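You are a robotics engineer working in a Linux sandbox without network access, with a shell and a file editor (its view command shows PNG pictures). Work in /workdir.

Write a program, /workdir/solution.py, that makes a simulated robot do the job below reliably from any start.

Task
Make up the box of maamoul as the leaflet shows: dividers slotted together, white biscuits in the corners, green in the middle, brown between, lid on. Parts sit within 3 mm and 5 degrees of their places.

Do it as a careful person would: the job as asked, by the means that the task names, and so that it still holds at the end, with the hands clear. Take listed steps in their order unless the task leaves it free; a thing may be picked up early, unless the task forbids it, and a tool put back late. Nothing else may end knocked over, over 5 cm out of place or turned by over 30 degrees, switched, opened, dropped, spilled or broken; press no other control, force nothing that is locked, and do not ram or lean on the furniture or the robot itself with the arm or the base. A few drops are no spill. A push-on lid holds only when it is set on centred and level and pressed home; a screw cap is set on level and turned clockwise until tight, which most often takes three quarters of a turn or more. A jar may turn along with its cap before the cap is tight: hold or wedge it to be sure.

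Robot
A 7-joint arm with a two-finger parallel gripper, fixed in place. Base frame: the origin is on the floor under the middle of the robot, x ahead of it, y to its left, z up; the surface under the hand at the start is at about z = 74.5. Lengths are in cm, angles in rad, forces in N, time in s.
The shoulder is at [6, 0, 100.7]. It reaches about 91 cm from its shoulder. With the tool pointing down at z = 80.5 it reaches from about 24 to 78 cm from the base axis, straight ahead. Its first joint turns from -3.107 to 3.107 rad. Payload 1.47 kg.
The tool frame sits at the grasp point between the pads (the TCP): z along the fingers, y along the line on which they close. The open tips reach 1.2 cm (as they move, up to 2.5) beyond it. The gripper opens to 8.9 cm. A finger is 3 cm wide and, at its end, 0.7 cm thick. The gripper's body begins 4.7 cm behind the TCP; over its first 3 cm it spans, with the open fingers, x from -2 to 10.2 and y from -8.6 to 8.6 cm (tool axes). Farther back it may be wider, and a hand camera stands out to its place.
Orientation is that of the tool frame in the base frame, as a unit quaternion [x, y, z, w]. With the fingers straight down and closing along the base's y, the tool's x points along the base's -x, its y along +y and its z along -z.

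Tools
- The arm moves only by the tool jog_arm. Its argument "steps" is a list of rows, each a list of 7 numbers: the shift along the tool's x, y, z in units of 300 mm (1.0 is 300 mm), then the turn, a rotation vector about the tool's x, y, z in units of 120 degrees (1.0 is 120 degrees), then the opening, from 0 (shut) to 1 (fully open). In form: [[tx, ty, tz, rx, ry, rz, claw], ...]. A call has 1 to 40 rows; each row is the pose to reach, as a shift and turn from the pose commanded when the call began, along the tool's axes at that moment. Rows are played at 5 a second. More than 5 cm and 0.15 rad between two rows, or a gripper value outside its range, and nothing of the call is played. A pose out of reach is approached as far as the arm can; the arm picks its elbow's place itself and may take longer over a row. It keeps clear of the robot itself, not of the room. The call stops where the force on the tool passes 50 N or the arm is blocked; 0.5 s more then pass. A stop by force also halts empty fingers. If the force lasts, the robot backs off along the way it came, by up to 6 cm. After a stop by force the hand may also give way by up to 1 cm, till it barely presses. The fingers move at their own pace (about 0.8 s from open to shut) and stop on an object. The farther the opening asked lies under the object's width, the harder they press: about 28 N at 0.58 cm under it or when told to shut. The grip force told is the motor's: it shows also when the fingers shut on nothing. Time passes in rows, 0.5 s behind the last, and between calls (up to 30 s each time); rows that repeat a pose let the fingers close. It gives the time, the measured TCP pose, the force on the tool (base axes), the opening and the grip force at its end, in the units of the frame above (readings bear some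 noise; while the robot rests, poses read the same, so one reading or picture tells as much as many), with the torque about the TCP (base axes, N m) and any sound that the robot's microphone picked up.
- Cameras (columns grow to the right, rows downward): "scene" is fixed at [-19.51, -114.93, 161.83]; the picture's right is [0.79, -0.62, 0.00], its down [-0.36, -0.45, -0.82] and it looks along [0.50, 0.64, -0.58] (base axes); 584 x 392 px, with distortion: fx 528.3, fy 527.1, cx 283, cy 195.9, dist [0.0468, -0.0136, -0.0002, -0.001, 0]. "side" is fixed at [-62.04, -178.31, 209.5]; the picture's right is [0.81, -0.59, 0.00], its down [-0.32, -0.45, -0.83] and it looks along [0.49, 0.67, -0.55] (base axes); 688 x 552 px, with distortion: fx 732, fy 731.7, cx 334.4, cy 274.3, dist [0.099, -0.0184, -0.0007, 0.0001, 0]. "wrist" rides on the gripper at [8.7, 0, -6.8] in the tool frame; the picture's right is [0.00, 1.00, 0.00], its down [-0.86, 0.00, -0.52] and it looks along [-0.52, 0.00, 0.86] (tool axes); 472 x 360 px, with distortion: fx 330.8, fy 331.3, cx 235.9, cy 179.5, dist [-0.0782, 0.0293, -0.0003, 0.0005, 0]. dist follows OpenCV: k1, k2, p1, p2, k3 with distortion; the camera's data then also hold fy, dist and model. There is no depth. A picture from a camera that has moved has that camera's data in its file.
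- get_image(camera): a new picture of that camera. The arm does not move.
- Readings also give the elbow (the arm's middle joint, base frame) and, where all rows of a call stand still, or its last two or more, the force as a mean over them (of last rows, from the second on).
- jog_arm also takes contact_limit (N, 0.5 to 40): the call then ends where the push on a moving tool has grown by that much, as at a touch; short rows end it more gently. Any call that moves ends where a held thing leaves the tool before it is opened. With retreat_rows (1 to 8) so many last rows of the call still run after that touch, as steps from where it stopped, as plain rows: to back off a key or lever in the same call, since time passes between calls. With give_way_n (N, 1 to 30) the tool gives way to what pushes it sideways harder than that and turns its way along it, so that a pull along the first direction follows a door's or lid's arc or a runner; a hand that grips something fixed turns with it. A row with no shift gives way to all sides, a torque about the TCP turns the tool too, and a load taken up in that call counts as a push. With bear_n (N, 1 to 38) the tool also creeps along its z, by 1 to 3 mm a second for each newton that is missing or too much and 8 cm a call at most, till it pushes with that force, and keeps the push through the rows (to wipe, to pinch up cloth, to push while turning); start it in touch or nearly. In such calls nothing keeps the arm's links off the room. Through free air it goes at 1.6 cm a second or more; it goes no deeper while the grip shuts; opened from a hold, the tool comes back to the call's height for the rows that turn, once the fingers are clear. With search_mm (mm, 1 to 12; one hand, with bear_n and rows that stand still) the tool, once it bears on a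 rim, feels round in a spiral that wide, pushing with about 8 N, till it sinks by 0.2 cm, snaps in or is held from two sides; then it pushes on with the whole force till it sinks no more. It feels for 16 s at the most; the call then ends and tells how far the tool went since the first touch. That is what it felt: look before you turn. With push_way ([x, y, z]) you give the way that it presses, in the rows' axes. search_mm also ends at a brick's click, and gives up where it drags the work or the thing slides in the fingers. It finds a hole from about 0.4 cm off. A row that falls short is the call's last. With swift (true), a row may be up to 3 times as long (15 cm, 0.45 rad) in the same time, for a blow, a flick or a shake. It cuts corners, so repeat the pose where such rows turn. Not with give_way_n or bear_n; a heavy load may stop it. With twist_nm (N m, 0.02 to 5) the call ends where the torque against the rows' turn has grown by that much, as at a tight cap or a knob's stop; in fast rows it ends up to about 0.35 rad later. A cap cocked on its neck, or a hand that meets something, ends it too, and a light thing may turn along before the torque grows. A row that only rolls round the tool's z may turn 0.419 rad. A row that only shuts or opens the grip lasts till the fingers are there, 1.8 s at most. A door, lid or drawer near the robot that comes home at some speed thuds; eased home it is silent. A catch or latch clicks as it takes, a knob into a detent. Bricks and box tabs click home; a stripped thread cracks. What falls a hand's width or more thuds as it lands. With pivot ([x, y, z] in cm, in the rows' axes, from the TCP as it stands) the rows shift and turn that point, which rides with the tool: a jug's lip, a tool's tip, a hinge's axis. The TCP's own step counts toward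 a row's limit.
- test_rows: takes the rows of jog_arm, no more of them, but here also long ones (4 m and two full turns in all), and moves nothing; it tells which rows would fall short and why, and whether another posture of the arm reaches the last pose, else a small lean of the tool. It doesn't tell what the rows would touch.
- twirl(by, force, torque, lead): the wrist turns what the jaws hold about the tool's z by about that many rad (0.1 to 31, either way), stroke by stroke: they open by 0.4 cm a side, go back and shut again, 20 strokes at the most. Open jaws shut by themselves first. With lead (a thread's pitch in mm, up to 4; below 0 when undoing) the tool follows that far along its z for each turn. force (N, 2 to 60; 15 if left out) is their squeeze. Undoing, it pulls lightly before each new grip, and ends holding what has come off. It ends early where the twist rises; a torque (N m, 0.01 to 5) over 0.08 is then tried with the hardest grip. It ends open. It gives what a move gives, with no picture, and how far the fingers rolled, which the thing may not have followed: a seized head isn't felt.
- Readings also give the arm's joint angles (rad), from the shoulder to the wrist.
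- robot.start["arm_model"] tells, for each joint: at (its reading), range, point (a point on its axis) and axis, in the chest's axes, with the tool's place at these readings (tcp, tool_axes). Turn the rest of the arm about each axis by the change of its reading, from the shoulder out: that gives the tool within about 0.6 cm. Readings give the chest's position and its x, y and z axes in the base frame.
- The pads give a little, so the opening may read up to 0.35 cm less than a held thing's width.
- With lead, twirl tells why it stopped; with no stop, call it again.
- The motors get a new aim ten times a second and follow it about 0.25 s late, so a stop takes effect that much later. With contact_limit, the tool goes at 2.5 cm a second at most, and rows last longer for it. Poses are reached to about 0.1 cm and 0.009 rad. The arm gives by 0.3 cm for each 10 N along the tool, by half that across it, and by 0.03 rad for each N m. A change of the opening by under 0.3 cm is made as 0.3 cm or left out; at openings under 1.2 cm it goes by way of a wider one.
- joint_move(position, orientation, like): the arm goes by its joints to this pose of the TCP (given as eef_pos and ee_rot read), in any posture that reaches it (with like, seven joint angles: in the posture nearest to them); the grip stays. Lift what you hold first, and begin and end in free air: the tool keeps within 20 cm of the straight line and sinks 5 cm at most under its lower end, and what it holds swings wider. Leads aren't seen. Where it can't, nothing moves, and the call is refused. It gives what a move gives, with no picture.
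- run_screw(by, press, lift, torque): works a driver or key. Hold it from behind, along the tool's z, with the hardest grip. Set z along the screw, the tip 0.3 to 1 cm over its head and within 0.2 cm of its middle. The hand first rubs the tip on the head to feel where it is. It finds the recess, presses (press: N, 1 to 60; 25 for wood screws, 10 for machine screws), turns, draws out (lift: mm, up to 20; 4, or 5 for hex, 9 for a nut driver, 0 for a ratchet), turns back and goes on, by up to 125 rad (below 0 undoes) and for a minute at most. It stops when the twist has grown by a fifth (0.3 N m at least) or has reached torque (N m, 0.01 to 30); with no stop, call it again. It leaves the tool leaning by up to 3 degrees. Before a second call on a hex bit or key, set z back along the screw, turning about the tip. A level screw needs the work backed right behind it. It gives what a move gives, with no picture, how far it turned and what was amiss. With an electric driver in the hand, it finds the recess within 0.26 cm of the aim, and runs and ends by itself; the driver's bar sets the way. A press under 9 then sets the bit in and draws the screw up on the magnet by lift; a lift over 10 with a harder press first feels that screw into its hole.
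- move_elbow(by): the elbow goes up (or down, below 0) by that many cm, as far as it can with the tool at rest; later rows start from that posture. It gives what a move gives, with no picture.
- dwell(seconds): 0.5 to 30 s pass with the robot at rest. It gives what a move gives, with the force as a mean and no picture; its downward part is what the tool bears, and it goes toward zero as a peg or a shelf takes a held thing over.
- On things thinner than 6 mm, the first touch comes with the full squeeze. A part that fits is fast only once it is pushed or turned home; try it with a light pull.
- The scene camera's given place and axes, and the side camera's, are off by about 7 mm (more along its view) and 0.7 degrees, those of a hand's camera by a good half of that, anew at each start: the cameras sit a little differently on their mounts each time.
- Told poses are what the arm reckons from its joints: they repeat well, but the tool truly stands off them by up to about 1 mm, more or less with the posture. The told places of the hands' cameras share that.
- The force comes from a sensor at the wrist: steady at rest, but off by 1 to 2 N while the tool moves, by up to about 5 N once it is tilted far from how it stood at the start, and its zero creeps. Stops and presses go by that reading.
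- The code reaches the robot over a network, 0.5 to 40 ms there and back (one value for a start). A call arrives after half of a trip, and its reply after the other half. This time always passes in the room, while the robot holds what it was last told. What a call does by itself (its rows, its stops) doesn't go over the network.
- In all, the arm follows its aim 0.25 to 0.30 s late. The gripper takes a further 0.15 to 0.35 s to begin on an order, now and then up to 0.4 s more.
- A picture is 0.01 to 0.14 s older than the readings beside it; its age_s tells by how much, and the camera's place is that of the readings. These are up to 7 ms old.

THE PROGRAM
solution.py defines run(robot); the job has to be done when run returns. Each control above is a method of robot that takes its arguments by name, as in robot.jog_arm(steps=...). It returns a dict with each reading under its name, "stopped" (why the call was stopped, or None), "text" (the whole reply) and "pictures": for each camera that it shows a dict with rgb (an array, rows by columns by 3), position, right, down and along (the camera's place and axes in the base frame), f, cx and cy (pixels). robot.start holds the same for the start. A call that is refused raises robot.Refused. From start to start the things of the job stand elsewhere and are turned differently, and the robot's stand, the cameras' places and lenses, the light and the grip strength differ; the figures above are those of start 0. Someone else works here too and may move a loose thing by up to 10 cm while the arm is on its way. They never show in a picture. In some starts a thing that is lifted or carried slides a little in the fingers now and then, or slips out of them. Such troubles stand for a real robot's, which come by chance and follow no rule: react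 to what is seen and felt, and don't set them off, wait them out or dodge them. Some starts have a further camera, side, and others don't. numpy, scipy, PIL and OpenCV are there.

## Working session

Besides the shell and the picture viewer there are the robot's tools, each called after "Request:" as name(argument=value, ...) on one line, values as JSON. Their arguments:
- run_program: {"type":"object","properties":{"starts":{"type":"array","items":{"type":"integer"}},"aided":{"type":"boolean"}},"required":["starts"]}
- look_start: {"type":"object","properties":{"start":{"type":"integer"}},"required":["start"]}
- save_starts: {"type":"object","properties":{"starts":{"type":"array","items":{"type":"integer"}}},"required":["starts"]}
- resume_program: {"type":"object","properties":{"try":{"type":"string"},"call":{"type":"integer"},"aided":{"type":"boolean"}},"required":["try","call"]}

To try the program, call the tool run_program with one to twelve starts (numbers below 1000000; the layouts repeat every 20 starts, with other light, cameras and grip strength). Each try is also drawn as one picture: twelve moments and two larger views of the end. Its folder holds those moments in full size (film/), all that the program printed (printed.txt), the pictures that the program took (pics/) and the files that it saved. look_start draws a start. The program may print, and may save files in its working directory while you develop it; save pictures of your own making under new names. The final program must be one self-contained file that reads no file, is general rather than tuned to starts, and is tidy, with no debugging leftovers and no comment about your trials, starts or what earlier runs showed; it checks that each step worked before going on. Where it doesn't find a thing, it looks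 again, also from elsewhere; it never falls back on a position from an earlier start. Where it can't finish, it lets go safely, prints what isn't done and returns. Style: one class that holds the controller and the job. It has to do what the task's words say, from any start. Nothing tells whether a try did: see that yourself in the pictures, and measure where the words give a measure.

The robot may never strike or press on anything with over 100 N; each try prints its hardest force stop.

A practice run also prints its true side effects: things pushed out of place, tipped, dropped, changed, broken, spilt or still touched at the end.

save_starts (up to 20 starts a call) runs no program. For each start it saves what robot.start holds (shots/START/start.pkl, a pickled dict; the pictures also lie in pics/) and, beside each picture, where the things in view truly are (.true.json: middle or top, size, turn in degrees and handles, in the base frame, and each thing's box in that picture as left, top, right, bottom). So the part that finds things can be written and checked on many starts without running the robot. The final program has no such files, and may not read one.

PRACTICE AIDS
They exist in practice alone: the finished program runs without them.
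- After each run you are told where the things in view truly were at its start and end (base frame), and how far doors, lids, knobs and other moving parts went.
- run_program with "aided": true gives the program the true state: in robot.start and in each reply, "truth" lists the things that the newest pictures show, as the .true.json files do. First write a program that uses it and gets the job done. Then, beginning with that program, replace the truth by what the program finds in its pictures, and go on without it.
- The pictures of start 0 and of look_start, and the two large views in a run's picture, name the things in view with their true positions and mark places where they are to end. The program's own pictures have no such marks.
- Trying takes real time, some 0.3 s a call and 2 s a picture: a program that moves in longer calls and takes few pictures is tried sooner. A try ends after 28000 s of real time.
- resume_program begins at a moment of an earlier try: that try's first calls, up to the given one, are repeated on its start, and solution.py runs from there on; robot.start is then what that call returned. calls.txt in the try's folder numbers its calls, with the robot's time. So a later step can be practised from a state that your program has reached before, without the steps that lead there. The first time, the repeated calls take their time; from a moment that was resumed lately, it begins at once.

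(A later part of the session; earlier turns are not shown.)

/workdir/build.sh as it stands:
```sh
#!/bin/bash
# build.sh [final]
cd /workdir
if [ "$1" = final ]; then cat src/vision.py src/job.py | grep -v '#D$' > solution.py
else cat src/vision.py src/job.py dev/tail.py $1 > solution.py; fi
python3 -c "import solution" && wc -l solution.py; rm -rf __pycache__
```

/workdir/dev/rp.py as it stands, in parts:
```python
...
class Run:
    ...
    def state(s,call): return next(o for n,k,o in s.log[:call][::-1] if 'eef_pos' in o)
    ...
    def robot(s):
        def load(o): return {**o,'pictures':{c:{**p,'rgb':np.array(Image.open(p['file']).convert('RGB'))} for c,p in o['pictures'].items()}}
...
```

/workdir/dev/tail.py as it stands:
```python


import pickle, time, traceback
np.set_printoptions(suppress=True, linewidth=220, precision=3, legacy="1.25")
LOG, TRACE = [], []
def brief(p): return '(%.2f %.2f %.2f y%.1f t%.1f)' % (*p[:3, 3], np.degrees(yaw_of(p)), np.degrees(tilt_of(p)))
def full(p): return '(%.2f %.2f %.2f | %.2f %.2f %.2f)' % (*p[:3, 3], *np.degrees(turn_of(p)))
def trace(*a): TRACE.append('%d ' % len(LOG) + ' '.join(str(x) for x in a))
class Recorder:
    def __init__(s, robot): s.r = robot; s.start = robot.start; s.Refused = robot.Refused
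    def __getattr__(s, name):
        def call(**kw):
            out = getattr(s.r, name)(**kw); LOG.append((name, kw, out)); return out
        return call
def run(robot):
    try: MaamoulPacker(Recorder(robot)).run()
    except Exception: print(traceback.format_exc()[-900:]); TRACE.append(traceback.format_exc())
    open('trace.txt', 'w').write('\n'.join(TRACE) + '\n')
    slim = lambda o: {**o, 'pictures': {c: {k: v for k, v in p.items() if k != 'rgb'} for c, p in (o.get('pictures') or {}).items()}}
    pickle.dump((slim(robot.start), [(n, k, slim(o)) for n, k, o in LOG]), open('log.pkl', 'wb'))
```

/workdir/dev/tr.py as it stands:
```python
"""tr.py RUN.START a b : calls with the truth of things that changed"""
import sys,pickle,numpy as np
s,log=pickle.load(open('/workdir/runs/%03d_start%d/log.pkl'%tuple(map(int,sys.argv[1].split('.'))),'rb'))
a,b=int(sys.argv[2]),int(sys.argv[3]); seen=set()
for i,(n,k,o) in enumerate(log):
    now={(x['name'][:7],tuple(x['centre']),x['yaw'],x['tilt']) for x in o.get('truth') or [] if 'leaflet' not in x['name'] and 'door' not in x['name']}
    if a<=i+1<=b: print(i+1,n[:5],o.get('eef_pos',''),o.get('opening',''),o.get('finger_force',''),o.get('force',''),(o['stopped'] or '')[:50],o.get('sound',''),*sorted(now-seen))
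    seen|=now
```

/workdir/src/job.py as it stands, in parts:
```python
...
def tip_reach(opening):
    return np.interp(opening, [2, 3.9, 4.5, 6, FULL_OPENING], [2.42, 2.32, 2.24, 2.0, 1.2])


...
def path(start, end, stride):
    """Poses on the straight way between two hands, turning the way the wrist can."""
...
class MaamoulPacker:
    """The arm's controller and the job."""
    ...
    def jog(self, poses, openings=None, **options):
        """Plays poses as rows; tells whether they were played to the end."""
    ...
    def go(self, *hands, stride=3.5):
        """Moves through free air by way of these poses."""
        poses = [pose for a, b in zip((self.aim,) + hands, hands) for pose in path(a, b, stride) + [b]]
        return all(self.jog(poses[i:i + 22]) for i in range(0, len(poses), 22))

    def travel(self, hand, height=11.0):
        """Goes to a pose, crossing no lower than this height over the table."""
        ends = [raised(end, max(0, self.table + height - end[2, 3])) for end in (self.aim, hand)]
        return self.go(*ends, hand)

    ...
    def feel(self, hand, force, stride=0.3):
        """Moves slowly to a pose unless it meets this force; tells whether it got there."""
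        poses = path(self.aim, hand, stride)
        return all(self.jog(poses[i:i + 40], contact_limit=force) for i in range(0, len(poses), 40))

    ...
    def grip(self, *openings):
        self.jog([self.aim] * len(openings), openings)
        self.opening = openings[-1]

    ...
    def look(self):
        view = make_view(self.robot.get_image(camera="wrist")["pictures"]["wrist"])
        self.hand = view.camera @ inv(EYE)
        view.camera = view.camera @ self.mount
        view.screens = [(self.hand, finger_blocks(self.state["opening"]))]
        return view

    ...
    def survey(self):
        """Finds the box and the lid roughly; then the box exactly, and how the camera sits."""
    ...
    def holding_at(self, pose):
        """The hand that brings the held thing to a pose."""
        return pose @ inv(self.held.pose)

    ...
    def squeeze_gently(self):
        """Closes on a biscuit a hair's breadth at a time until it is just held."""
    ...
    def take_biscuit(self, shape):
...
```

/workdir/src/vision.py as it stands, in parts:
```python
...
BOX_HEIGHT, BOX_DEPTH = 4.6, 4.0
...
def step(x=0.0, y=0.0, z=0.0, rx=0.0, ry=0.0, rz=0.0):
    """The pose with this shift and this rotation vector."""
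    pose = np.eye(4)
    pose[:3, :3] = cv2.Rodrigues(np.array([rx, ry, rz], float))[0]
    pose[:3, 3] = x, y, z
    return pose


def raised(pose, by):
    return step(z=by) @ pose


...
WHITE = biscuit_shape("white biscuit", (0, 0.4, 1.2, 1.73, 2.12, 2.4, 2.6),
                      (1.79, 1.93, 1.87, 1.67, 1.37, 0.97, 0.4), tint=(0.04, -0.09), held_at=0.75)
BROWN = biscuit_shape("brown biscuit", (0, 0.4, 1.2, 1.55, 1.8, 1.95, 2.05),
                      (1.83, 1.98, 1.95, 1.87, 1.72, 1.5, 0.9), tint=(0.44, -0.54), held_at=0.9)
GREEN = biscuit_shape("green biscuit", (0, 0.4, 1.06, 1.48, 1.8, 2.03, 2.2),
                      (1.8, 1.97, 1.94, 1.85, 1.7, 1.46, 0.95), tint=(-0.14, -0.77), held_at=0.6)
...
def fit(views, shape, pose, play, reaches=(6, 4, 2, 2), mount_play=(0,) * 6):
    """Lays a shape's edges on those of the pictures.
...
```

```bash
cd /workdir && cat runs/011_start1/trace.txt | cut -c1-220 | head -150; cat runs/011_start1/printed.txt | head -40
```

```text
4 found box [('(53.35 -8.52 78.33 y89.5 t0.0)', 0.71)]
16 calibrated (53.20 -8.05 79.11 y-90.1 t0.0) [-0.542  0.155 -0.717] [-0.341  0.18  -0.364] [0.74, 0.71, 0.68, 0.81, 0.77, 0.77]
18 found long divider [('(48.06 14.85 77.65 y178.0 t0.0)', 0.88)]
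20 near (48.08 14.84 77.67 y-2.0 t0.0) 0.92
22 above (48.10 14.81 77.66 y-2.0 t0.0) 0.9
27 held long divider (-2.06 0.01 -0.28 | 0.14 12.63 0.11) 0.94 0.4 26.0
27 box (53.19 -8.12 79.13 y-90.1 t0.0) 0.67
28 miss (0.00 -0.05 -0.02 | 0.02 -0.04 0.27)
29 entered [0.3, 0.4, -0.4] [-0.08, 0.04, 0.0]
30 stop stopped in row 15: the force on the tool (56.10 -10.03 78.49 y-89.9 t12.7) [0.2, 0.5, 0.0]
30 short by (-0.04 0.03 0.05 | 0.02 -0.04 0.27) [0.2, 0.5, 0.0] [-0.1, 0.04, 0.0]
34 stop stopped in row 17: the force on the tool (56.11 -8.21 80.14 y-55.8 t0.3) [-0.1, 0.3, 0.4]
34 pressed (0.08 -0.03 -0.00 | 0.26 0.01 -0.10)
36 box (53.20 -8.05 79.11 y-89.9 t0.0) 0.7
36 SEATED long divider (0.01 0.00 -0.04 | -0.00 0.13 -0.00) 0.93 1.0
38 found long divider [('(47.91 10.05 77.69 y178.0 t0.0)', 0.88)]
40 near (47.93 10.03 77.67 y-2.0 t0.0) 0.95
42 above (47.93 10.01 77.66 y-2.0 t0.0) 0.92
47 held long divider (-2.03 0.02 -0.34 | -0.19 12.74 0.10) 0.93 0.4 25.9
47 box (53.21 -8.08 79.12 y-90.0 t0.0) 0.79
48 miss (0.03 -0.02 0.04 | 0.08 -0.33 0.31)
49 entered [0.1, 0.3, -0.3] [-0.05, 0.02, -0.01]
50 stop stopped in row 15: the force on the tool (50.30 -10.01 78.55 y-90.2 t12.6) [-0.3, 0.7, 1.2]
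50 short by (0.04 0.01 0.05 | 0.03 0.15 -0.17) [-0.3, 0.7, 1.2] [-0.03, 0.05, 0.0]
54 stop stopped in row 17: the force on the tool (50.36 -8.12 80.15 y-55.7 t0.1) [0.0, 0.3, 0.1]
54 pressed (0.06 0.02 0.02 | 0.10 0.05 -0.10)
56 box (53.21 -8.05 79.10 y-89.9 t0.0) 0.69
56 SEATED long divider (0.02 0.00 0.01 | -0.00 0.07 0.00) 0.9 1.0
58 found short divider [('(43.63 -30.81 77.55 y9.5 t0.0)', 0.93), ('(42.93 -26.32 77.68 y9.5 t0.0)', 0.89)]
60 near (42.97 -26.31 77.66 y9.5 t0.0) 0.99
62 above (42.98 -26.32 77.66 y9.5 t0.0) 0.79
67 held short divider (-1.21 0.02 -0.51 | 0.00 12.44 0.09) 0.81 0.4 25.5
67 box (53.22 -8.08 79.13 y-90.0 t0.0) 0.68
68 miss (0.05 -0.04 0.02 | 0.23 -0.08 0.02)
69 ON THE RIM [-2.8, 0.9, 4.0] [-0.03, -0.29, 0.02]
72 stop stopped in row 19: the force on the tool (54.42 -17.94 82.43 y-0.1 t12.1) [0.1, 0.4, -0.6]
72 levelled (-1.32 0.05 -0.44 | -0.23 12.06 0.15)
75 held short divider (-1.21 0.02 -0.46 | -0.24 12.06 0.06) 0.85 0.4 26.0
75 box (53.27 -8.13 79.13 y-89.7 t0.0) 0.71
76 miss (-0.05 -0.00 0.09 | 0.06 0.47 -0.22)
77 entered [0.0, 0.4, -0.7] [-0.02, -0.01, 0.02]
78 short by (0.32 -0.02 1.58 | 0.06 0.35 -0.22) [-0.1, 0.1, -0.7] [-0.03, -0.03, 0.01]
82 stop stopped in row 17: the force on the tool (53.28 -11.39 80.12 y-34.0 t0.2) [-0.5, 0.4, 0.5]
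82 pressed (0.03 -0.05 -0.03 | -0.07 0.22 0.14)
84 box (53.24 -8.18 79.12 y-89.8 t0.0) 0.7
84 SEATED short divider (0.00 -0.00 0.03 | -0.00 0.23 0.00) 0.94 1.0
86 found short divider [('(43.66 -30.79 77.53 y9.5 t0.0)', 0.93)]
88 near (43.59 -30.88 77.52 y9.5 t0.0) 0.99
90 above (43.59 -30.87 77.51 y9.5 t0.0) 0.81
95 held short divider (-0.97 0.01 -0.66 | -0.22 12.57 0.08) 0.89 0.4 26.0
95 box (53.28 -8.14 79.12 y-89.8 t0.0) 0.67
98 miss (0.01 -0.01 -0.03 | -0.04 -0.17 -0.25)
99 entered [0.2, 0.0, -0.6] [-0.01, 0.01, 0.01]
100 short by (0.33 0.03 1.49 | -0.04 -0.17 -0.25) [0.2, -0.1, -0.6] [0.01, 0.01, 0.01]
104 stop stopped in row 17: the force on the tool (53.24 -4.94 80.12 y-34.0 t0.3) [-0.2, 0.1, 0.6]
104 pressed (-0.03 -0.01 -0.02 | -0.29 0.15 0.19)
106 box (53.28 -8.14 79.11 y-89.9 t0.0) 0.64
106 SEATED short divider (-0.00 -0.00 0.06 | 0.00 -0.01 0.00) 0.93 1.0
108 found white biscuit [('(56.19 32.70 75.10 y-0.0 t0.0)', 0.65), ('(48.66 33.10 74.92 y-0.0 t0.0)', 0.61), ('(78.98 4.71 75.02 y-0.0 t0.0)', 0.39)]
108 grasp (56.17 32.73 75.01 y-0.0 t0.0) (56.17 32.73 78.08 y33.1 t0.0) 0.6 0.0
110 above (56.24 32.75 75.04 y-0.0 t0.0) 0.56
112 between (56.33 32.71 75.06 y-0.0 t0.0) 0.63
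113 squeeze 3.88 3.84 0.1
114 squeeze 3.81 3.84 0.1
115 squeeze 3.74 3.84 1.5
116 squeeze 3.7 3.84 3.6
118 held white biscuit (0.17 0.05 -3.05 | -0.07 -0.22 -0.00) 0.69 3.84 2.7
118 box (53.25 -8.17 79.12 y-89.9 t0.0) 0.61
119 release (-0.04 -0.01 0.03 | 0.28 0.35 -0.12)
123 box (53.31 -8.29 79.13 y-90.1 t0.0) 0.69
123 SEATED white biscuit (-0.30 -0.45 0.00 | 0.00 0.00 0.00) 0.46 1.0
125 found white biscuit [('(41.08 27.32 75.18 y-0.0 t0.0)', 0.75), ('(48.74 33.04 75.13 y-0.0 t0.0)', 0.74), ('(41.24 33.29 75.08 y-0.0 t0.0)', 0.67), ('(47.55 51.10 75.08 y-0.0 t0.0)', 0.42)]
125 grasp (40.98 27.28 75.01 y-0.0 t0.0) (40.98 27.28 78.08 y38.0 t0.0) 0.6 0.0
127 above (41.04 27.31 75.05 y-0.0 t0.0) 0.62
129 between (41.06 27.29 75.06 y-0.0 t0.0) 0.58
130 squeeze 3.88 3.96 2.9
132 held white biscuit (0.16 0.01 -3.08 | 0.07 -0.15 0.00) 0.61 3.96 2.3
132 box (53.29 -8.25 79.11 y-90.1 t0.0) 0.55
132 LOST
135 found white biscuit [('(41.26 33.30 75.06 y-0.0 t0.0)', 0.63), ('(48.76 33.05 75.10 y-0.0 t0.0)', 0.61)]
135 grasp (41.26 33.31 75.01 y-0.0 t0.0) (41.26 33.31 78.08 y43.4 t0.0) 0.6 0.0
137 above (41.29 33.30 75.05 y-0.0 t0.0) 0.53
139 between (41.32 33.33 75.08 y-0.0 t0.0) 0.66
140 squeeze 3.88 3.89 0.1
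141 squeeze 3.81 3.79 0.0
142 squeeze 3.74 3.79 1.8
143 squeeze 3.7 3.79 2.9
145 held white biscuit (0.10 -0.03 -3.15 | 0.02 -0.26 0.00) 0.64 3.79 2.7
145 box (53.27 -8.28 79.12 y-90.1 t0.0) 0.56
145 LOST
148 found white biscuit [('(48.75 33.06 75.11 y-0.0 t0.0)', 0.61), ('(47.15 51.25 75.02 y-0.0 t0.0)', 0.56), ('(24.45 22.52 74.99 y-0.0 t0.0)', 0.38)]
148 grasp (48.77 33.05 75.01 y-0.0 t0.0) (48.77 33.05 78.08 y37.7 t0.0) 0.6 0.0
150 above (48.77 33.05 75.05 y-0.0 t0.0) 0.63
152 between (48.84 33.03 75.08 y-0.0 t0.0) 0.58
153 squeeze 3.88 3.92 0.0
154 squeeze 3.81 3.89 1.0
155 squeeze 3.77 3.89 2.4
157 held white biscuit (0.04 0.10 -3.00 | 0.11 -0.04 0.00) 0.62 3.89 2.0
157 box (53.28 -8.24 79.12 y-90.0 t0.0) 0.53
157 LOST
160 found white biscuit [('(56.82 50.82 75.00 y-0.0 t0.0)', 0.57), ('(46.66 61.29 75.03 y-0.0 t0.0)', 0.44)]
160 grasp (56.82 50.81 75.01 y-0.0 t0.0) (56.74 50.73 78.08 y45.0 t2.9) 0.55 0.0
161 stop stopped in row 9: the force on the tool  (54.90 46.44 88.20 y42.8 t6.9) [0.1, -2.2, -1.4]
162 above (56.85 50.88 75.00 y-0.0 t0.0) 0.11
164 found white biscuit [('(61.92 68.43 75.02 y-0.0 t0.0)', 0.41), ('(40.35 67.08 74.99 y-0.0 t0.0)', 0.38)]
164 grasp (40.34 67.09 75.01 y-0.0 t0.0) (40.13 66.68 78.03 y62.9 t11.5) 0.4 0.0
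165 stop stopped in row 6: the force on the tool  (57.14 50.00 98.17 y40.9 t27.7) [-0.3, -6.3, 0.7]
166 above (40.46 66.78 75.01 y-0.0 t0.0) 0.22
167 stop stopped in row 5: the force on the tool  (57.92 49.37 98.00 y44.3 t25.7) [-0.8, -6.0, -0.2]
168 searching white biscuit 0
169 stop stopped in row 6: the force on the tool  (55.78 48.81 99.29 y39.3 t18.3) [0.0, -1.3, -1.1]
170 found white biscuit [('(52.87 61.42 75.09 y-0.0 t0.0)', 0.36), ('(44.50 63.06 74.87 y-0.0 t0.0)', 0.36)]
170 grasp (44.58 62.99 75.01 y-0.0 t0.0) (44.40 62.70 78.05 y58.5 t8.6) 0.45 0.0
171 stop stopped in row 6: the force on the tool  (55.67 49.70 98.25 y38.3 t23.5) [-0.5, 2.4, 3.5]
172 above (44.65 63.36 75.01 y-0.0 t0.0) 0.37
173 stop stopped in row 1: the force on the tool  (55.87 49.62 98.19 y38.2 t23.8) [0.4, 0.1, 0.2]
Stopped: a white biscuit could not be set into its cell. Not in place: white biscuit, white biscuit, white biscuit, brown biscuit, brown biscuit, brown biscuit, brown biscuit, green biscuit, lid.
```

View /workdir/start0/pics/000_scene.png

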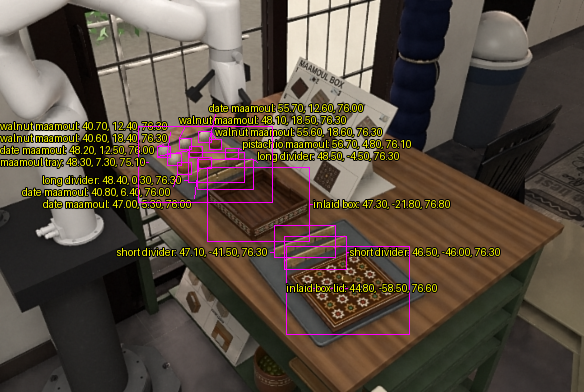

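```bash
cd /workdir && python3 dev/rp.py 11.1 108 135 0.9
```

```text
(no output)
```

View /workdir/v/s.png

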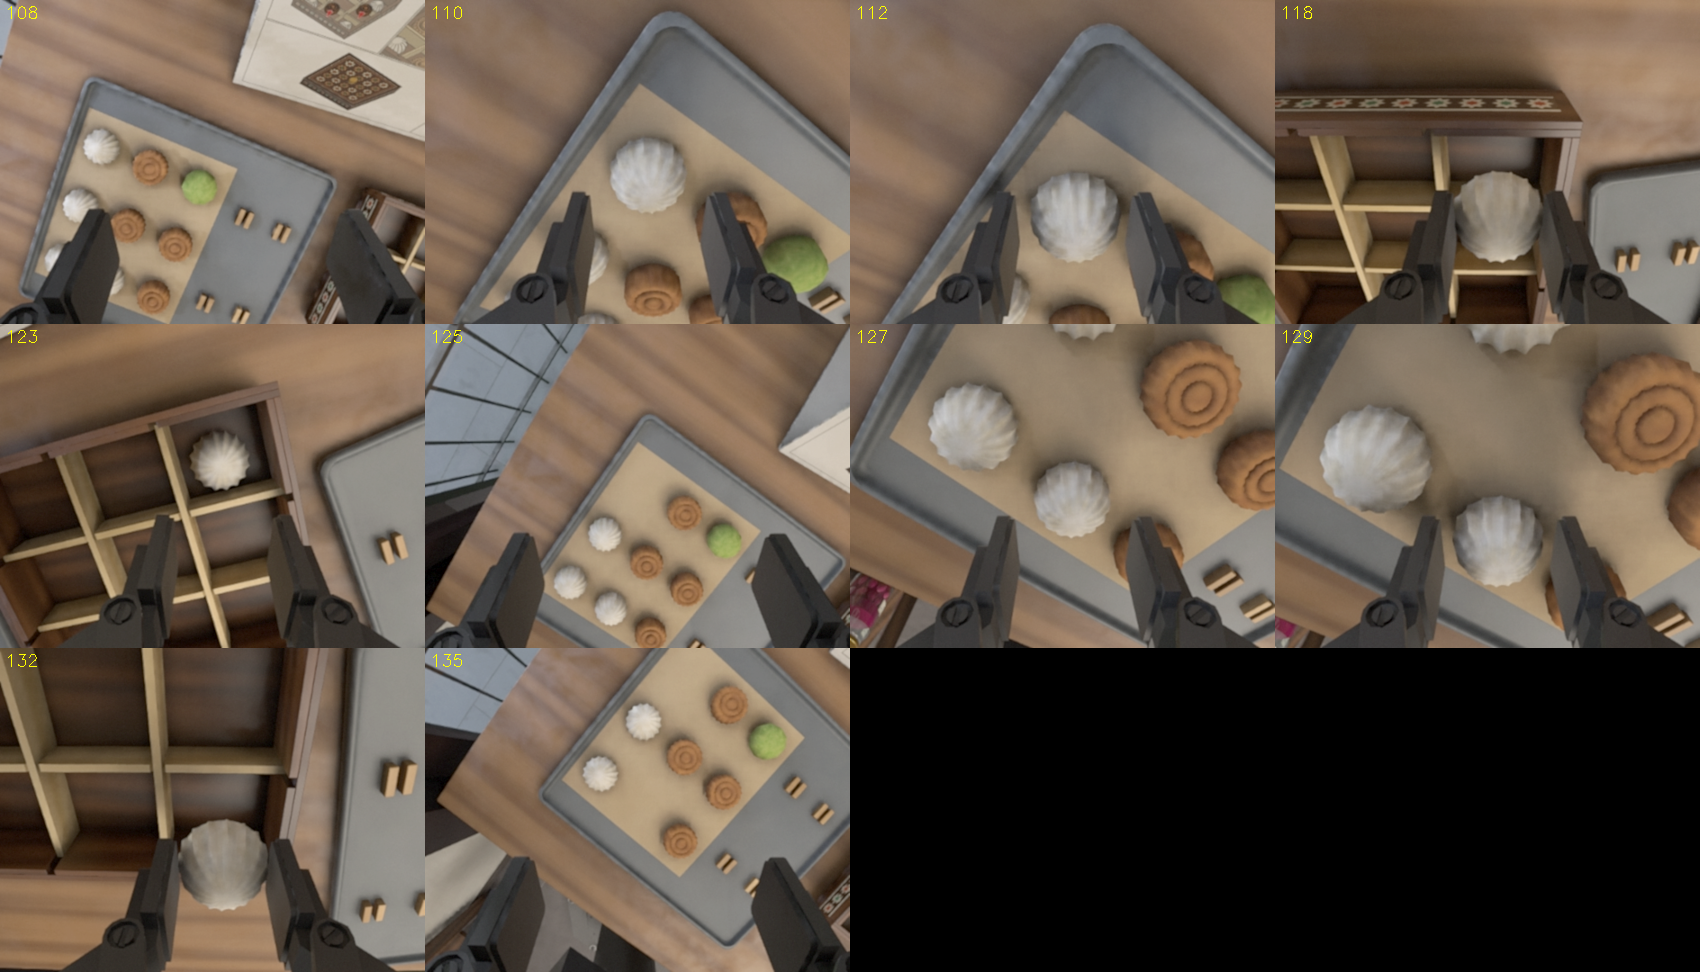

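```bash
cd /workdir && python3 dev/tr.py 11.1 106 134 | cut -c1-330; python3 - <<'E'
import pickle
s,log=pickle.load(open('/workdir/runs/011_start1/log.pkl','rb'))
for x in s['truth']: print(x)
print(log[119][2]['text'])
E
```

```text
106 get_i      
107 jog_a [58.95, 19.81, 98.53] 8.88 0.2 [0.3, -0.2, -0.7]  
108 get_i      
109 jog_a [56.0, 32.65, 81.13] 4.84 0.1 [-0.1, 0.1, 0.1]  
110 get_i      
111 jog_a [56.14, 32.73, 78.15] 4.84 0.1 [0.0, 0.1, -0.1]  
112 get_i      
113 jog_a [56.15, 32.73, 78.19] 3.84 0.1 [0.2, 0.0, 0.1]   ('walnut ', (56.2, 32.7, 76.3), 18.0, 0)
114 jog_a [56.14, 32.74, 78.18] 3.84 0.1 [-0.1, 0.1, -0.1]   ('walnut ', (56.1, 32.7, 76.3), 18.0, 0)
115 jog_a [56.14, 32.74, 78.18] 3.84 1.5 [0.0, 0.3, 0.0]  
116 jog_a [56.14, 32.71, 78.18] 3.84 3.6 [-0.1, 0.2, 0.0]  
117 jog_a [58.96, -14.6, 83.78] 3.84 2.7 [0.0, 0.1, -0.2]   ('walnut ', (59.0, -14.6, 81.9), -15.0, 0)
118 get_i      
119 jog_a [58.81, -14.66, 80.92] 3.84 2.8 [0.0, 0.1, -0.4]   ('walnut ', (58.8, -14.7, 79.1), -15.0, 0)
120 jog_a [58.82, -14.66, 80.93] 4.12 0.1 [0.1, 0.1, 0.0]   ('inlaid ', (53.2, -8.3, 76.8), -90.0, 0) ('long di', (50.3, -8.3, 76.4), -90.0, 0) ('long di', (56.1, -8.4, 76.4), -90.0, 0) ('short d', (53.2, -11.6, 76.4), 0.0, 0) ('short d', (53.3, -5.1, 76.4), 0.0, 0) ('walnut ', (58.6, -14.5, 76.4), -24.0, 0)
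121 jog_a [58.86, -14.66, 86.95] 4.12 0.1 [0.1, 0.3, 0.0]  
122 jog_a [55.69, -13.71, 85.54] 4.12 0.1 [0.4, 0.2, -0.6]  
123 get_i      
124 jog_a [55.81, 32.45, 99.11] 8.88 0.1 [0.1, -0.3, -0.4]  
125 get_i      
126 jog_a [40.84, 27.2, 81.12] 4.84 0.2 [0.1, 0.4, -0.1]  
127 get_i      
128 jog_a [40.97, 27.25, 78.17] 4.84 0.0 [-0.1, 0.3, -0.2]  
129 get_i      
130 jog_a [40.95, 27.27, 78.16] 3.96 2.9 [0.1, 0.2, 0.3]  
131 jog_a [47.41, -14.74, 83.77] 3.96 2.3 [0.3, 0.1, -0.5]   ('walnut ', (47.4, -14.8, 81.9), -93.0, 0)
132 get_i      
133 jog_a [47.46, -14.74, 84.53] 3.96 2.7 [0.2, 0.3, -0.4]   ('walnut ', (47.4, -14.7, 82.7), -93.0, 0)
134 jog_a [40.73, 26.99, 99.18] 8.88 0.0 [0.1, 0.1, -0.5]   ('walnut ', (47.5, -14.0, 76.4), -94.0, 0)
{'name': 'inlaid box', 'centre': [53.1, -8.1, 76.8], 'size': [20.4, 18.6, 4.6], 'yaw': -90.0, 'tilt': 0, 'foot_top_z': [74.5, 79.1]}
{'name': 'long divider', 'centre': [48.0, 14.8, 76.3], 'size': [19.5, 0.4, 2.6], 'yaw': -2.0, 'tilt': 0, 'foot_top_z': [75.0, 77.6]}
{'name': 'short divider', 'centre': [42.9, -26.4, 76.3], 'size': [17.7, 0.4, 2.6], 'yaw': 9.0, 'tilt': 0, 'foot_top_z': [75.0, 77.6]}
{'name': 'long divider', 'centre': [47.8, 10.0, 76.3], 'size': [19.5, 0.4, 2.6], 'yaw': -2.0, 'tilt': 0, 'foot_top_z': [75.0, 77.6]}
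{'name': 'short divider', 'centre': [43.6, -30.9, 76.3], 'size': [17.7, 0.4, 2.6], 'yaw': 9.0, 'tilt': 0, 'foot_top_z': [75.0, 77.6]}
{'name': 'walnut maamoul', 'centre': [41.2, 33.3, 76.3], 'size': [4.0, 4.0, 2.6], 'yaw': -92.0, 'tilt': 0, 'foot_top_z': [75.0, 77.6]}
{'name': 'walnut maamoul', 'centre': [41.0, 27.3, 76.3], 'size': [4.0, 4.0, 2.6], 'yaw': -55.0, 'tilt': 0, 'foot_top_z': [75.0, 77.6]}
{'name': 'walnut maamoul', 'centre': [48.7, 33.0, 76.3], 'size': [4.0, 4.0, 2.6], 'yaw': -18.0, 'tilt': 0, 'foot_top_z': [75.0, 77.6]}
{'name': 'walnut maamoul', 'centre': [56.2, 32.7, 76.3], 'size': [4.0, 4.0, 2.6], 'yaw': 19.0, 'tilt': 0, 'foot_top_z': [75.0, 77.6]}
{'name': 'date maamoul', 'centre': [40.7, 21.3, 76.0], 'size': [4.0, 4.0, 2.0], 'yaw': -92.0, 'tilt': 0, 'foot_top_z': [75.0, 77.0]}
{'name': 'date maamoul', 'centre': [48.5, 27.0, 76.0], 'size': [4.0, 4.0, 2.0], 'yaw': -55.0, 'tilt': 0, 'foot_top_z': [75.0, 77.0]}
{'name': 'date maamoul', 'centre': [48.2, 21.0, 76.0], 'size': [4.0, 4.0, 2.0], 'yaw': -18.0, 'tilt': 0, 'foot_top_z': [75.0, 77.0]}
{'name': 'date maamoul', 'centre': [56.0, 26.7, 76.0], 'size': [4.0, 4.0, 2.0], 'yaw': 19.0, 'tilt': 0, 'foot_top_z': [75.0, 77.0]}
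{'name': 'pistachio maamoul', 'centre': [55.7, 20.7, 76.1], 'size': [4.0, 4.0, 2.2], 'yaw': -92.0, 'tilt': 0, 'foot_top_z': [75.0, 77.2]}
{'name': 'inlaid box lid', 'centre': [45.7, -43.3, 76.6], 'size': [20.4, 18.6, 3.3], 'yaw': 9.0, 'tilt': 0, 'foot_top_z': [75.0, 78.3]}
{'name': 'maamoul tray', 'centre': [48.3, 21.8, 75.1], 'size': [31.0, 29.0, 1.3], 'yaw': -92.0, 'tilt': 0, 'foot_top_z': [74.5, 75.8]}
time: 226.1
eef_pos: [58.82, -14.66, 80.93]
ee_rot: [1.0, 0.0, -0.005, -0.003]
force: [0.1, 0.1, 0.0]
mean force: [0.02, 0.18, -0.15]
wrist_torque: [-0.02, 0.01, 0.01]
opening: 4.12
finger_force: 0.1
joint angles: [-0.101, 0.471, -0.185, 1.894, 0.12, 0.796, -0.353]
elbow: [23.7, -2.82, 124.49]
joints allow a turn about the tool's z of: [4.014, -3.316]
chest position: [-0.01, 0.01, 100.7]
chest axes: [[1.0, 0.0, 0.0], [0.0, 1.0, 0.0], [0.0, 0.0, 1.0]]
```

```bash
cd /workdir && ls shots/0 shots/0/pics; python3 - <<'E'
import json,glob,numpy as np
for s in range(20):
    T={}
    for f in glob.glob(f'shots/{s}/pics/*.true.json')+glob.glob(f'shots/{s+20}/pics/*.true.json'):
        d=json.load(open(f)); d=d if isinstance(d,list) else d.get('things',d)
        for x in d: T[(x['name'],tuple(x.get('centre') or x.get('top') or []))]=x
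    if s==0:
        for k,x in T.items():
            if not any(w in k[0] for w in('maamoul','divider','inlaid')): print(x)
    g=lambda n:[x for k,x in T.items() if n in k[0]]
    bis=np.array([x['centre'] for k,x in T.items() if k[0].endswith('maamoul')])
    box=[x for k,x in T.items() if k[0]=='inlaid box'][0]; lid=g('lid')[0]; tr=g('maamoul tray')[0]
    print(s,'box',box['centre'][:2],box['yaw'],'lid',lid['centre'][:2],'tray',tr['centre'][:2],tr['yaw'],'bis ymax',bis[:,1].max(),'x',bis[:,0].min(),bis[:,0].max(),'door',[(x['centre'][:2],x['yaw']) for x in g('door')][:2],'leaf',[(x['centre'][:2],x['yaw']) for x in g('leaflet')][:1])
E
```

```text
shots/0:
pics
start.pkl

shots/0/pics:
000_scene.json
000_scene.png
000_scene.true.json
000_side.json
000_side.png
000_side.true.json
000_wrist.json
000_wrist.png
000_wrist.true.json
0 box [47.3, -21.8] -90.0 lid [44.8, -58.5] tray [48.3, 7.3] -89.0 bis ymax 18.6 x 40.6 56.7 door [] leaf []
1 box [53.1, -8.1] -90.0 lid [45.7, -43.3] tray [48.3, 21.8] -92.0 bis ymax 33.3 x 40.7 56.2 door [] leaf []
2 box [45.0, 29.0] -41.0 lid [71.3, 3.2] tray [26.4, 50.7] -45.0 bis ymax 63.9 x 13.1 32.2 door [] leaf []
3 box [47.4, 6.6] -109.0 lid [47.4, -30.0] tray [49.5, 37.2] -90.0 bis ymax 48.4 x 42.0 57.0 door [] leaf []
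4 box [43.2, 33.7] -44.0 lid [66.4, 7.3] tray [21.4, 52.9] -47.0 bis ymax 66.2 x 8.3 27.5 door [] leaf []Traceback (most recent call last):
  File "<stdin>", line 13, in <module>
KeyError: 'yaw'
```

```bash
cd /workdir && python3 - <<'E'
import json,glob,numpy as np
for s in range(20):
    T={}
    for f in glob.glob(f'shots/{s}/pics/*.true.json'):
        d=json.load(open(f)); d=d if isinstance(d,list) else d.get('things',d)
        for x in d: T[(x['name'],tuple(x.get('centre') or x.get('top') or []))]=x
    g=lambda n:[x for k,x in T.items() if n in k[0]]
    bis=np.array([x['centre'] for k,x in T.items() if k[0].endswith('maamoul')])
    box=[x for k,x in T.items() if k[0]=='inlaid box'][0]; lid=g('box lid')[0]; tr=(g('maamoul tray') or [dict(centre=[0,0],yaw=0)])[0]
    oth=[(x['name'][:14],x.get('centre',x.get('top')),x.get('yaw'),x.get('size')) for k,x in T.items() if not any(w in k[0] for w in('maamoul','divider','inlaid'))]
    print(s,'box',box['centre'][:2],box['yaw'],'lid',lid['centre'][:2],'tray',tr['centre'][:2],tr['yaw'],oth)
E
```

```text
0 box [47.3, -21.8] -90.0 lid [44.8, -58.5] tray [48.3, 7.3] -89.0 []
1 box [53.1, -8.1] -90.0 lid [45.7, -43.3] tray [48.3, 21.8] -92.0 []
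2 box [45.0, 29.0] -41.0 lid [71.3, 3.2] tray [26.4, 50.7] -45.0 []
3 box [47.4, 6.6] -109.0 lid [47.4, -30.0] tray [0, 0] 0 []
4 box [43.2, 33.7] -44.0 lid [66.4, 7.3] tray [21.4, 52.9] -47.0 []
5 box [49.9, 23.8] -50.0 lid [75.0, -1.3] tray [29.9, 47.2] -45.0 []
6 box [53.9, 23.8] -42.0 lid [75.0, -2.4] tray [0, 0] 0 []
7 box [52.3, -0.9] -94.0 lid [45.9, -36.4] tray [49.5, 27.2] -90.0 []
8 box [51.0, -8.0] -86.0 lid [44.2, -42.2] tray [0, 0] 0 []
9 box [48.6, 35.9] -33.0 lid [71.9, 8.1] tray [26.8, 59.1] -45.0 []
10 box [50.4, 39.1] -46.0 lid [74.6, 10.9] tray [30.9, 61.9] -45.0 []
11 box [51.6, 42.6] -42.0 lid [73.3, 12.9] tray [0, 0] 0 []
12 box [51.1, 27.4] -47.0 lid [73.6, -1.5] tray [28.4, 46.0] -44.0 []
13 box [53.2, 29.8] -38.0 lid [75.1, 0.1] tray [29.9, 47.2] -45.0 []
14 box [51.9, 6.7] -92.0 lid [46.4, -28.3] tray [49.6, 36.9] -90.0 []
15 box [54.1, 29.1] -38.0 lid [75.1, 1.0] tray [29.5, 46.0] -44.0 []
16 box [49.5, -11.2] -83.0 lid [46.6, -46.1] tray [0, 0] 0 [('balcony door l', [63.9, 49.1, 110.7], None, None)]
17 box [50.7, -21.9] -88.0 lid [47.2, -58.3] tray [49.5, 7.2] -90.0 []
18 box [47.6, 5.1] -83.0 lid [49.3, -30.2] tray [48.6, 37.4] -92.0 []
19 box [54.5, -18.3] -92.0 lid [44.9, -51.6] tray [49.5, 12.2] -90.0 []
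```

```bash
cd /workdir && python3 - <<'E'
import cv2,numpy as np
ims=[]
for s in range(20):
    im=cv2.imread(f'shots/{s}/pics/000_scene.png'); im=cv2.resize(im,(390,262),interpolation=cv2.INTER_AREA); im=np.uint8(255*(im/255.)**.7); cv2.putText(im,str(s),(5,20),0,.7,(0,255,255),2); ims.append(im)
cv2.imwrite('v/s.png',np.vstack([np.hstack(ims[i:i+5]) for i in range(0,20,5)]))
E
```

```text
(no output)
```

View /workdir/v/s.png

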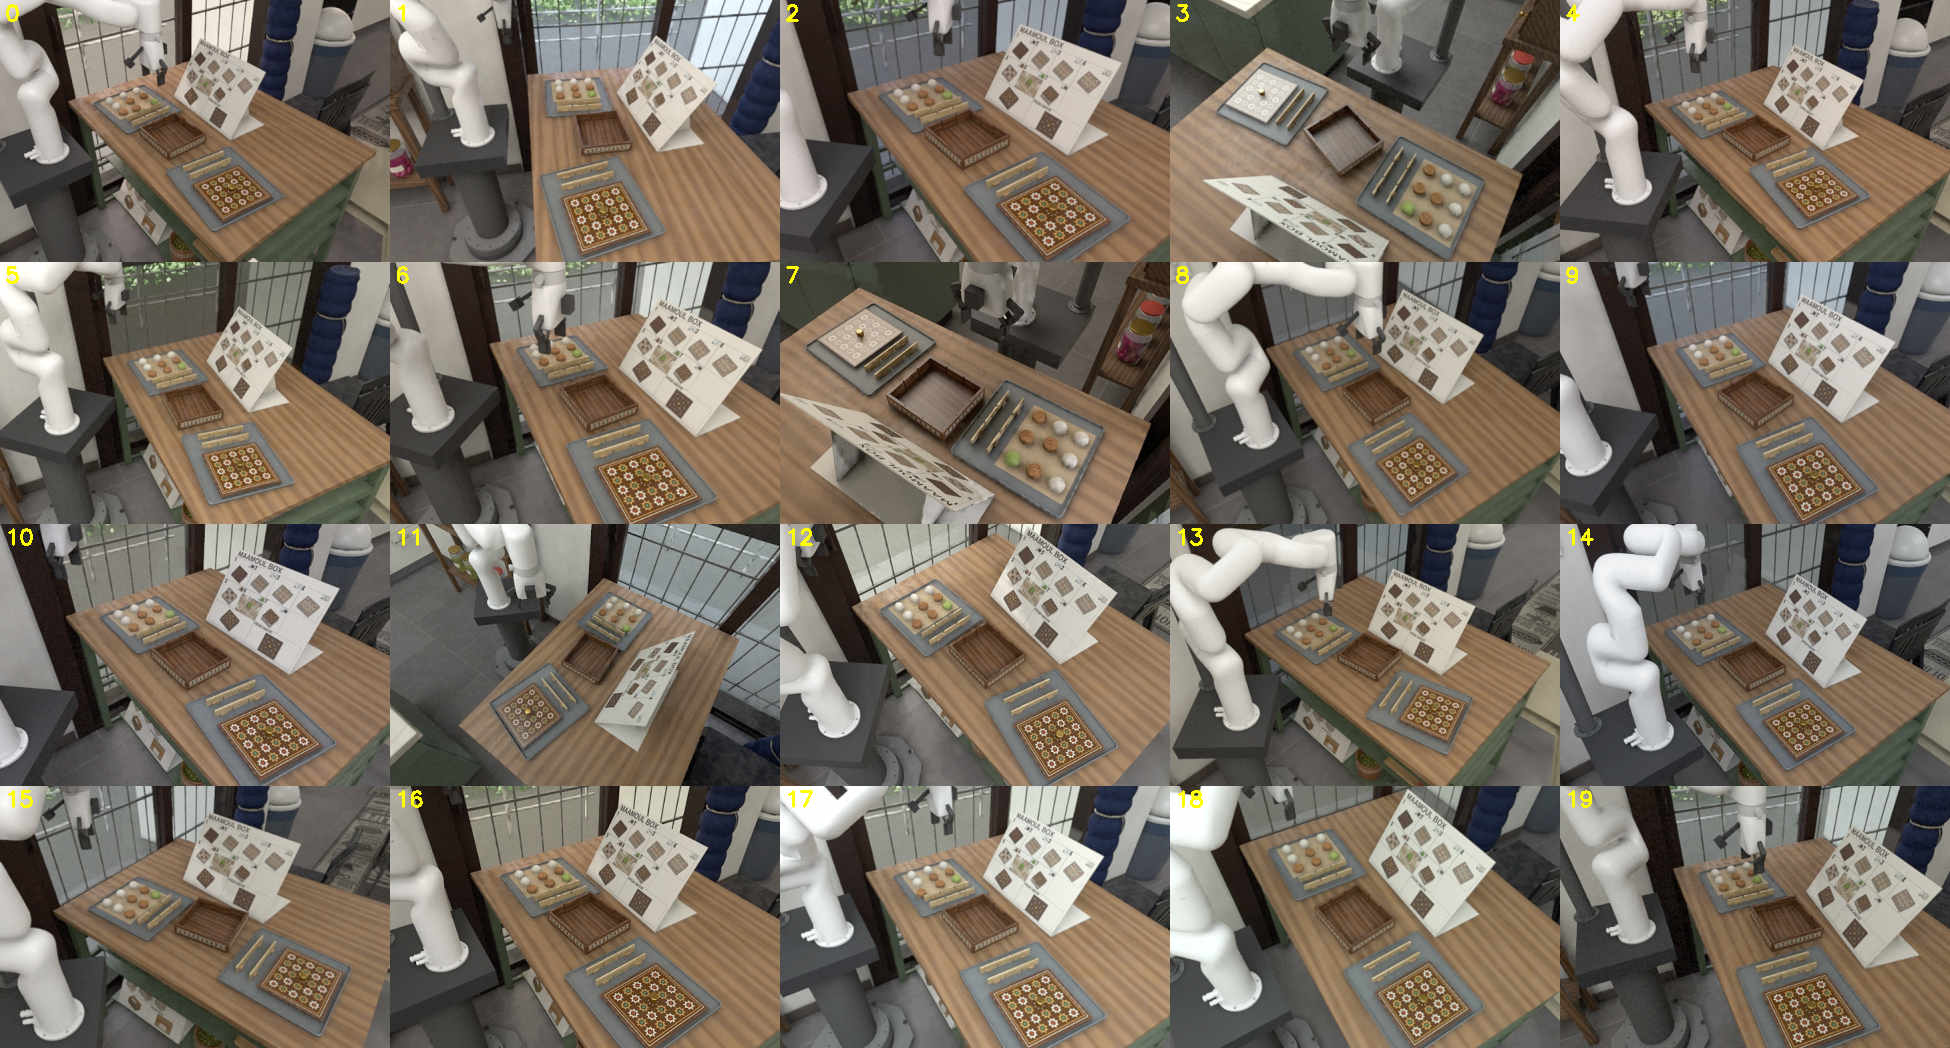

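```bash
cd /workdir && cat > dev/x2.py <<'E'

def experiment(self):
    self.survey()
    def truth():
        return self.robot.get_image(camera="wrist")["truth"]
    def measure(shape, guess):
        view = self.look()
        p, _ = fit([view], shape, guess, (1, 1, 0, 0, 0, 0), (12, 8, 5, 3, 2))
        t = min((x for x in LOG[-1][2]["truth"] if x["name"].endswith("maamoul")), key=lambda x: norm(np.subtract(x["centre"][:2], p[:2, 3])))
        return p, t
    for shape, at, width, cell in ((WHITE, 1.1, 3.75, (1, 0)), (BROWN, 1.1, 3.9, (-1, 0)), (GREEN, 0.9, 3.85, (0, 0))):
        shape.held_at = at
        for _ in range(3):
            if self.take_biscuit(shape): break
        seat = step(4.3 * cell[0], 3.5 if cell[0] else -3, -BOX_DEPTH, rz=np.pi / 2)
        place = self.box @ seat
        self.travel(self.holding_at(raised(place, 5.5)), 9.5)
        for k, drop in enumerate((1.0, 1.6, 2.2, 2.7) * (4 if shape is WHITE else 2)):
            hand = raised(place, at + 2.32 + drop)
            self.go(hand, stride=1)
            _, t0 = measure(shape, raised(place, drop))
            h0 = self.hand
            self.grip(self.opening + 0.4); self.held = None
            self.opening = 4.6
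            self.go(raised(place, at + 2.32 + 3))
            p, t1 = measure(shape, place)
            trace("DROP", shape.name, drop, "truth", np.subtract(t1["centre"], t0["centre"]), t1["yaw"] - t0["yaw"], t0["tilt"], "seen", (inv(h0) @ p)[:2, 3], "err", p[:2, 3] - t1["centre"][:2])
            self.go(raised(p, at + 2.32), stride=1)
            self.squeeze_gently()
        self.grip(4.6)
        self.go(raised(self.aim, 3))
        for dx, dy, push in ((0.5, 0, 2), (0, 0.5, 2), (-0.4, -0.4, 2), (0.5, 0, 0), (-0.5, 0, 3), (0, -0.3, 1)):
            self.opening = 4.6
            self.go(raised(place, at + 2.32 + 3)); self.grip(4.6)
            p, t0 = measure(shape, p)
            self.grip(0.0)
            top = raised(p, shape.height + tip_reach(0))
            self.go(raised(top, 0.45), stride=0.5)
            self.feel(raised(top, -0.35), 1.0, stride=0.04)
            trace("TOUCH", full(inv(top) @ self.hand), self.state["force"], self.state["text"][:0], self.state["stopped"])
            end = self.aim @ step(dx, dy)
            self.jog([self.aim] * 3 + path(self.aim, end, 0.08) + [end], **({"bear_n": push} if push else {}))
            trace("DRAGGED", full(inv(top) @ self.hand), self.state["force"])
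            self.go(raised(self.aim, 1), stride=0.5)
            self.opening = 4.6
            self.go(raised(place, at + 2.32 + 3)); self.grip(4.6)
            q, t1 = measure(shape, p @ step(dx, dy))
            trace("NUDGE", shape.name, dx, dy, push, (inv(p) @ q)[:2, 3], {k: v for k, v in t1.items() if k not in ("size", "foot_top_z", "name")})
            p = q
        self.go(raised(self.aim, 6))
MaamoulPacker.run = experiment
E
./build.sh dev/x2.py
```

```text
1001 solution.py
```

Request:
run_program(starts=[7], aided=true)

```text
start 7: the program ran to its end; ended at 703 s after 566 calls; force stops 0; side effects: none; picture: runs/012_start7/film.png
truly, at the start (base frame, cm): inlaid box middle [52.3, -0.9, 76.8], turned -94.0 degrees; long divider middle [49.5, 20.2, 76.3], turned 0.0 degrees; short divider middle [47.6, -19.3, 76.3], turned -6.0 degrees; long divider middle [49.5, 15.4, 76.3], turned 0.0 degrees; short divider middle [47.2, -23.9, 76.3], turned -6.0 degrees; walnut maamoul middle [42.0, 38.4, 76.3], turned -90.0 degrees; walnut maamoul middle [42.0, 32.4, 76.3], turned -53.0 degrees; walnut maamoul middle [49.5, 38.4, 76.3], turned -16.0 degrees; walnut maamoul middle [57.0, 38.4, 76.3], turned 21.0 degrees; date maamoul middle [42.0, 26.4, 76.0], turned -90.0 degrees; date maamoul middle [48.1, 32.6, 76.0], turned 1.0 degrees; date maamoul middle [49.5, 26.4, 76.0], turned -16.0 degrees; date maamoul middle [57.0, 32.4, 76.0], turned 21.0 degrees; pistachio maamoul middle [57.0, 26.4, 76.1], turned -90.0 degrees; inlaid box lid middle [45.9, -36.4, 76.6], turned -6.0 degrees; maamoul tray middle [49.5, 27.2, 75.1], turned -90.0 degrees
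truly, at the end (base frame, cm): inlaid box middle [52.3, -0.9, 76.8], turned -94.0 degrees; long divider middle [49.5, 20.2, 76.3], turned 0.0 degrees; short divider middle [47.6, -19.3, 76.3], turned -6.0 degrees; long divider middle [49.5, 15.4, 76.3], turned 0.0 degrees; short divider middle [47.2, -23.9, 76.3], turned -6.0 degrees; walnut maamoul middle [42.0, 38.4, 76.3], turned -90.0 degrees; walnut maamoul middle [42.0, 32.4, 76.3], turned -53.0 degrees; walnut maamoul middle [54.7, -5.5, 76.4], turned -47.0 degrees; walnut maamoul middle [57.0, 38.4, 76.3], turned 21.0 degrees; date maamoul middle [42.0, 26.4, 76.0], turned -90.0 degrees; date maamoul middle [55.5, 2.7, 76.1], turned -53.0 degrees; date maamoul middle [49.5, 26.4, 76.0], turned -16.0 degrees; date maamoul middle [57.0, 32.4, 76.0], turned 21.0 degrees; pistachio maamoul middle [49.1, -0.5, 76.2], turned -135.0 degrees; inlaid box lid middle [45.9, -36.4, 76.6], turned -6.0 degrees; maamoul box leaflet middle [76.7, 6.3, 87.8], turned -90.0 degrees
```

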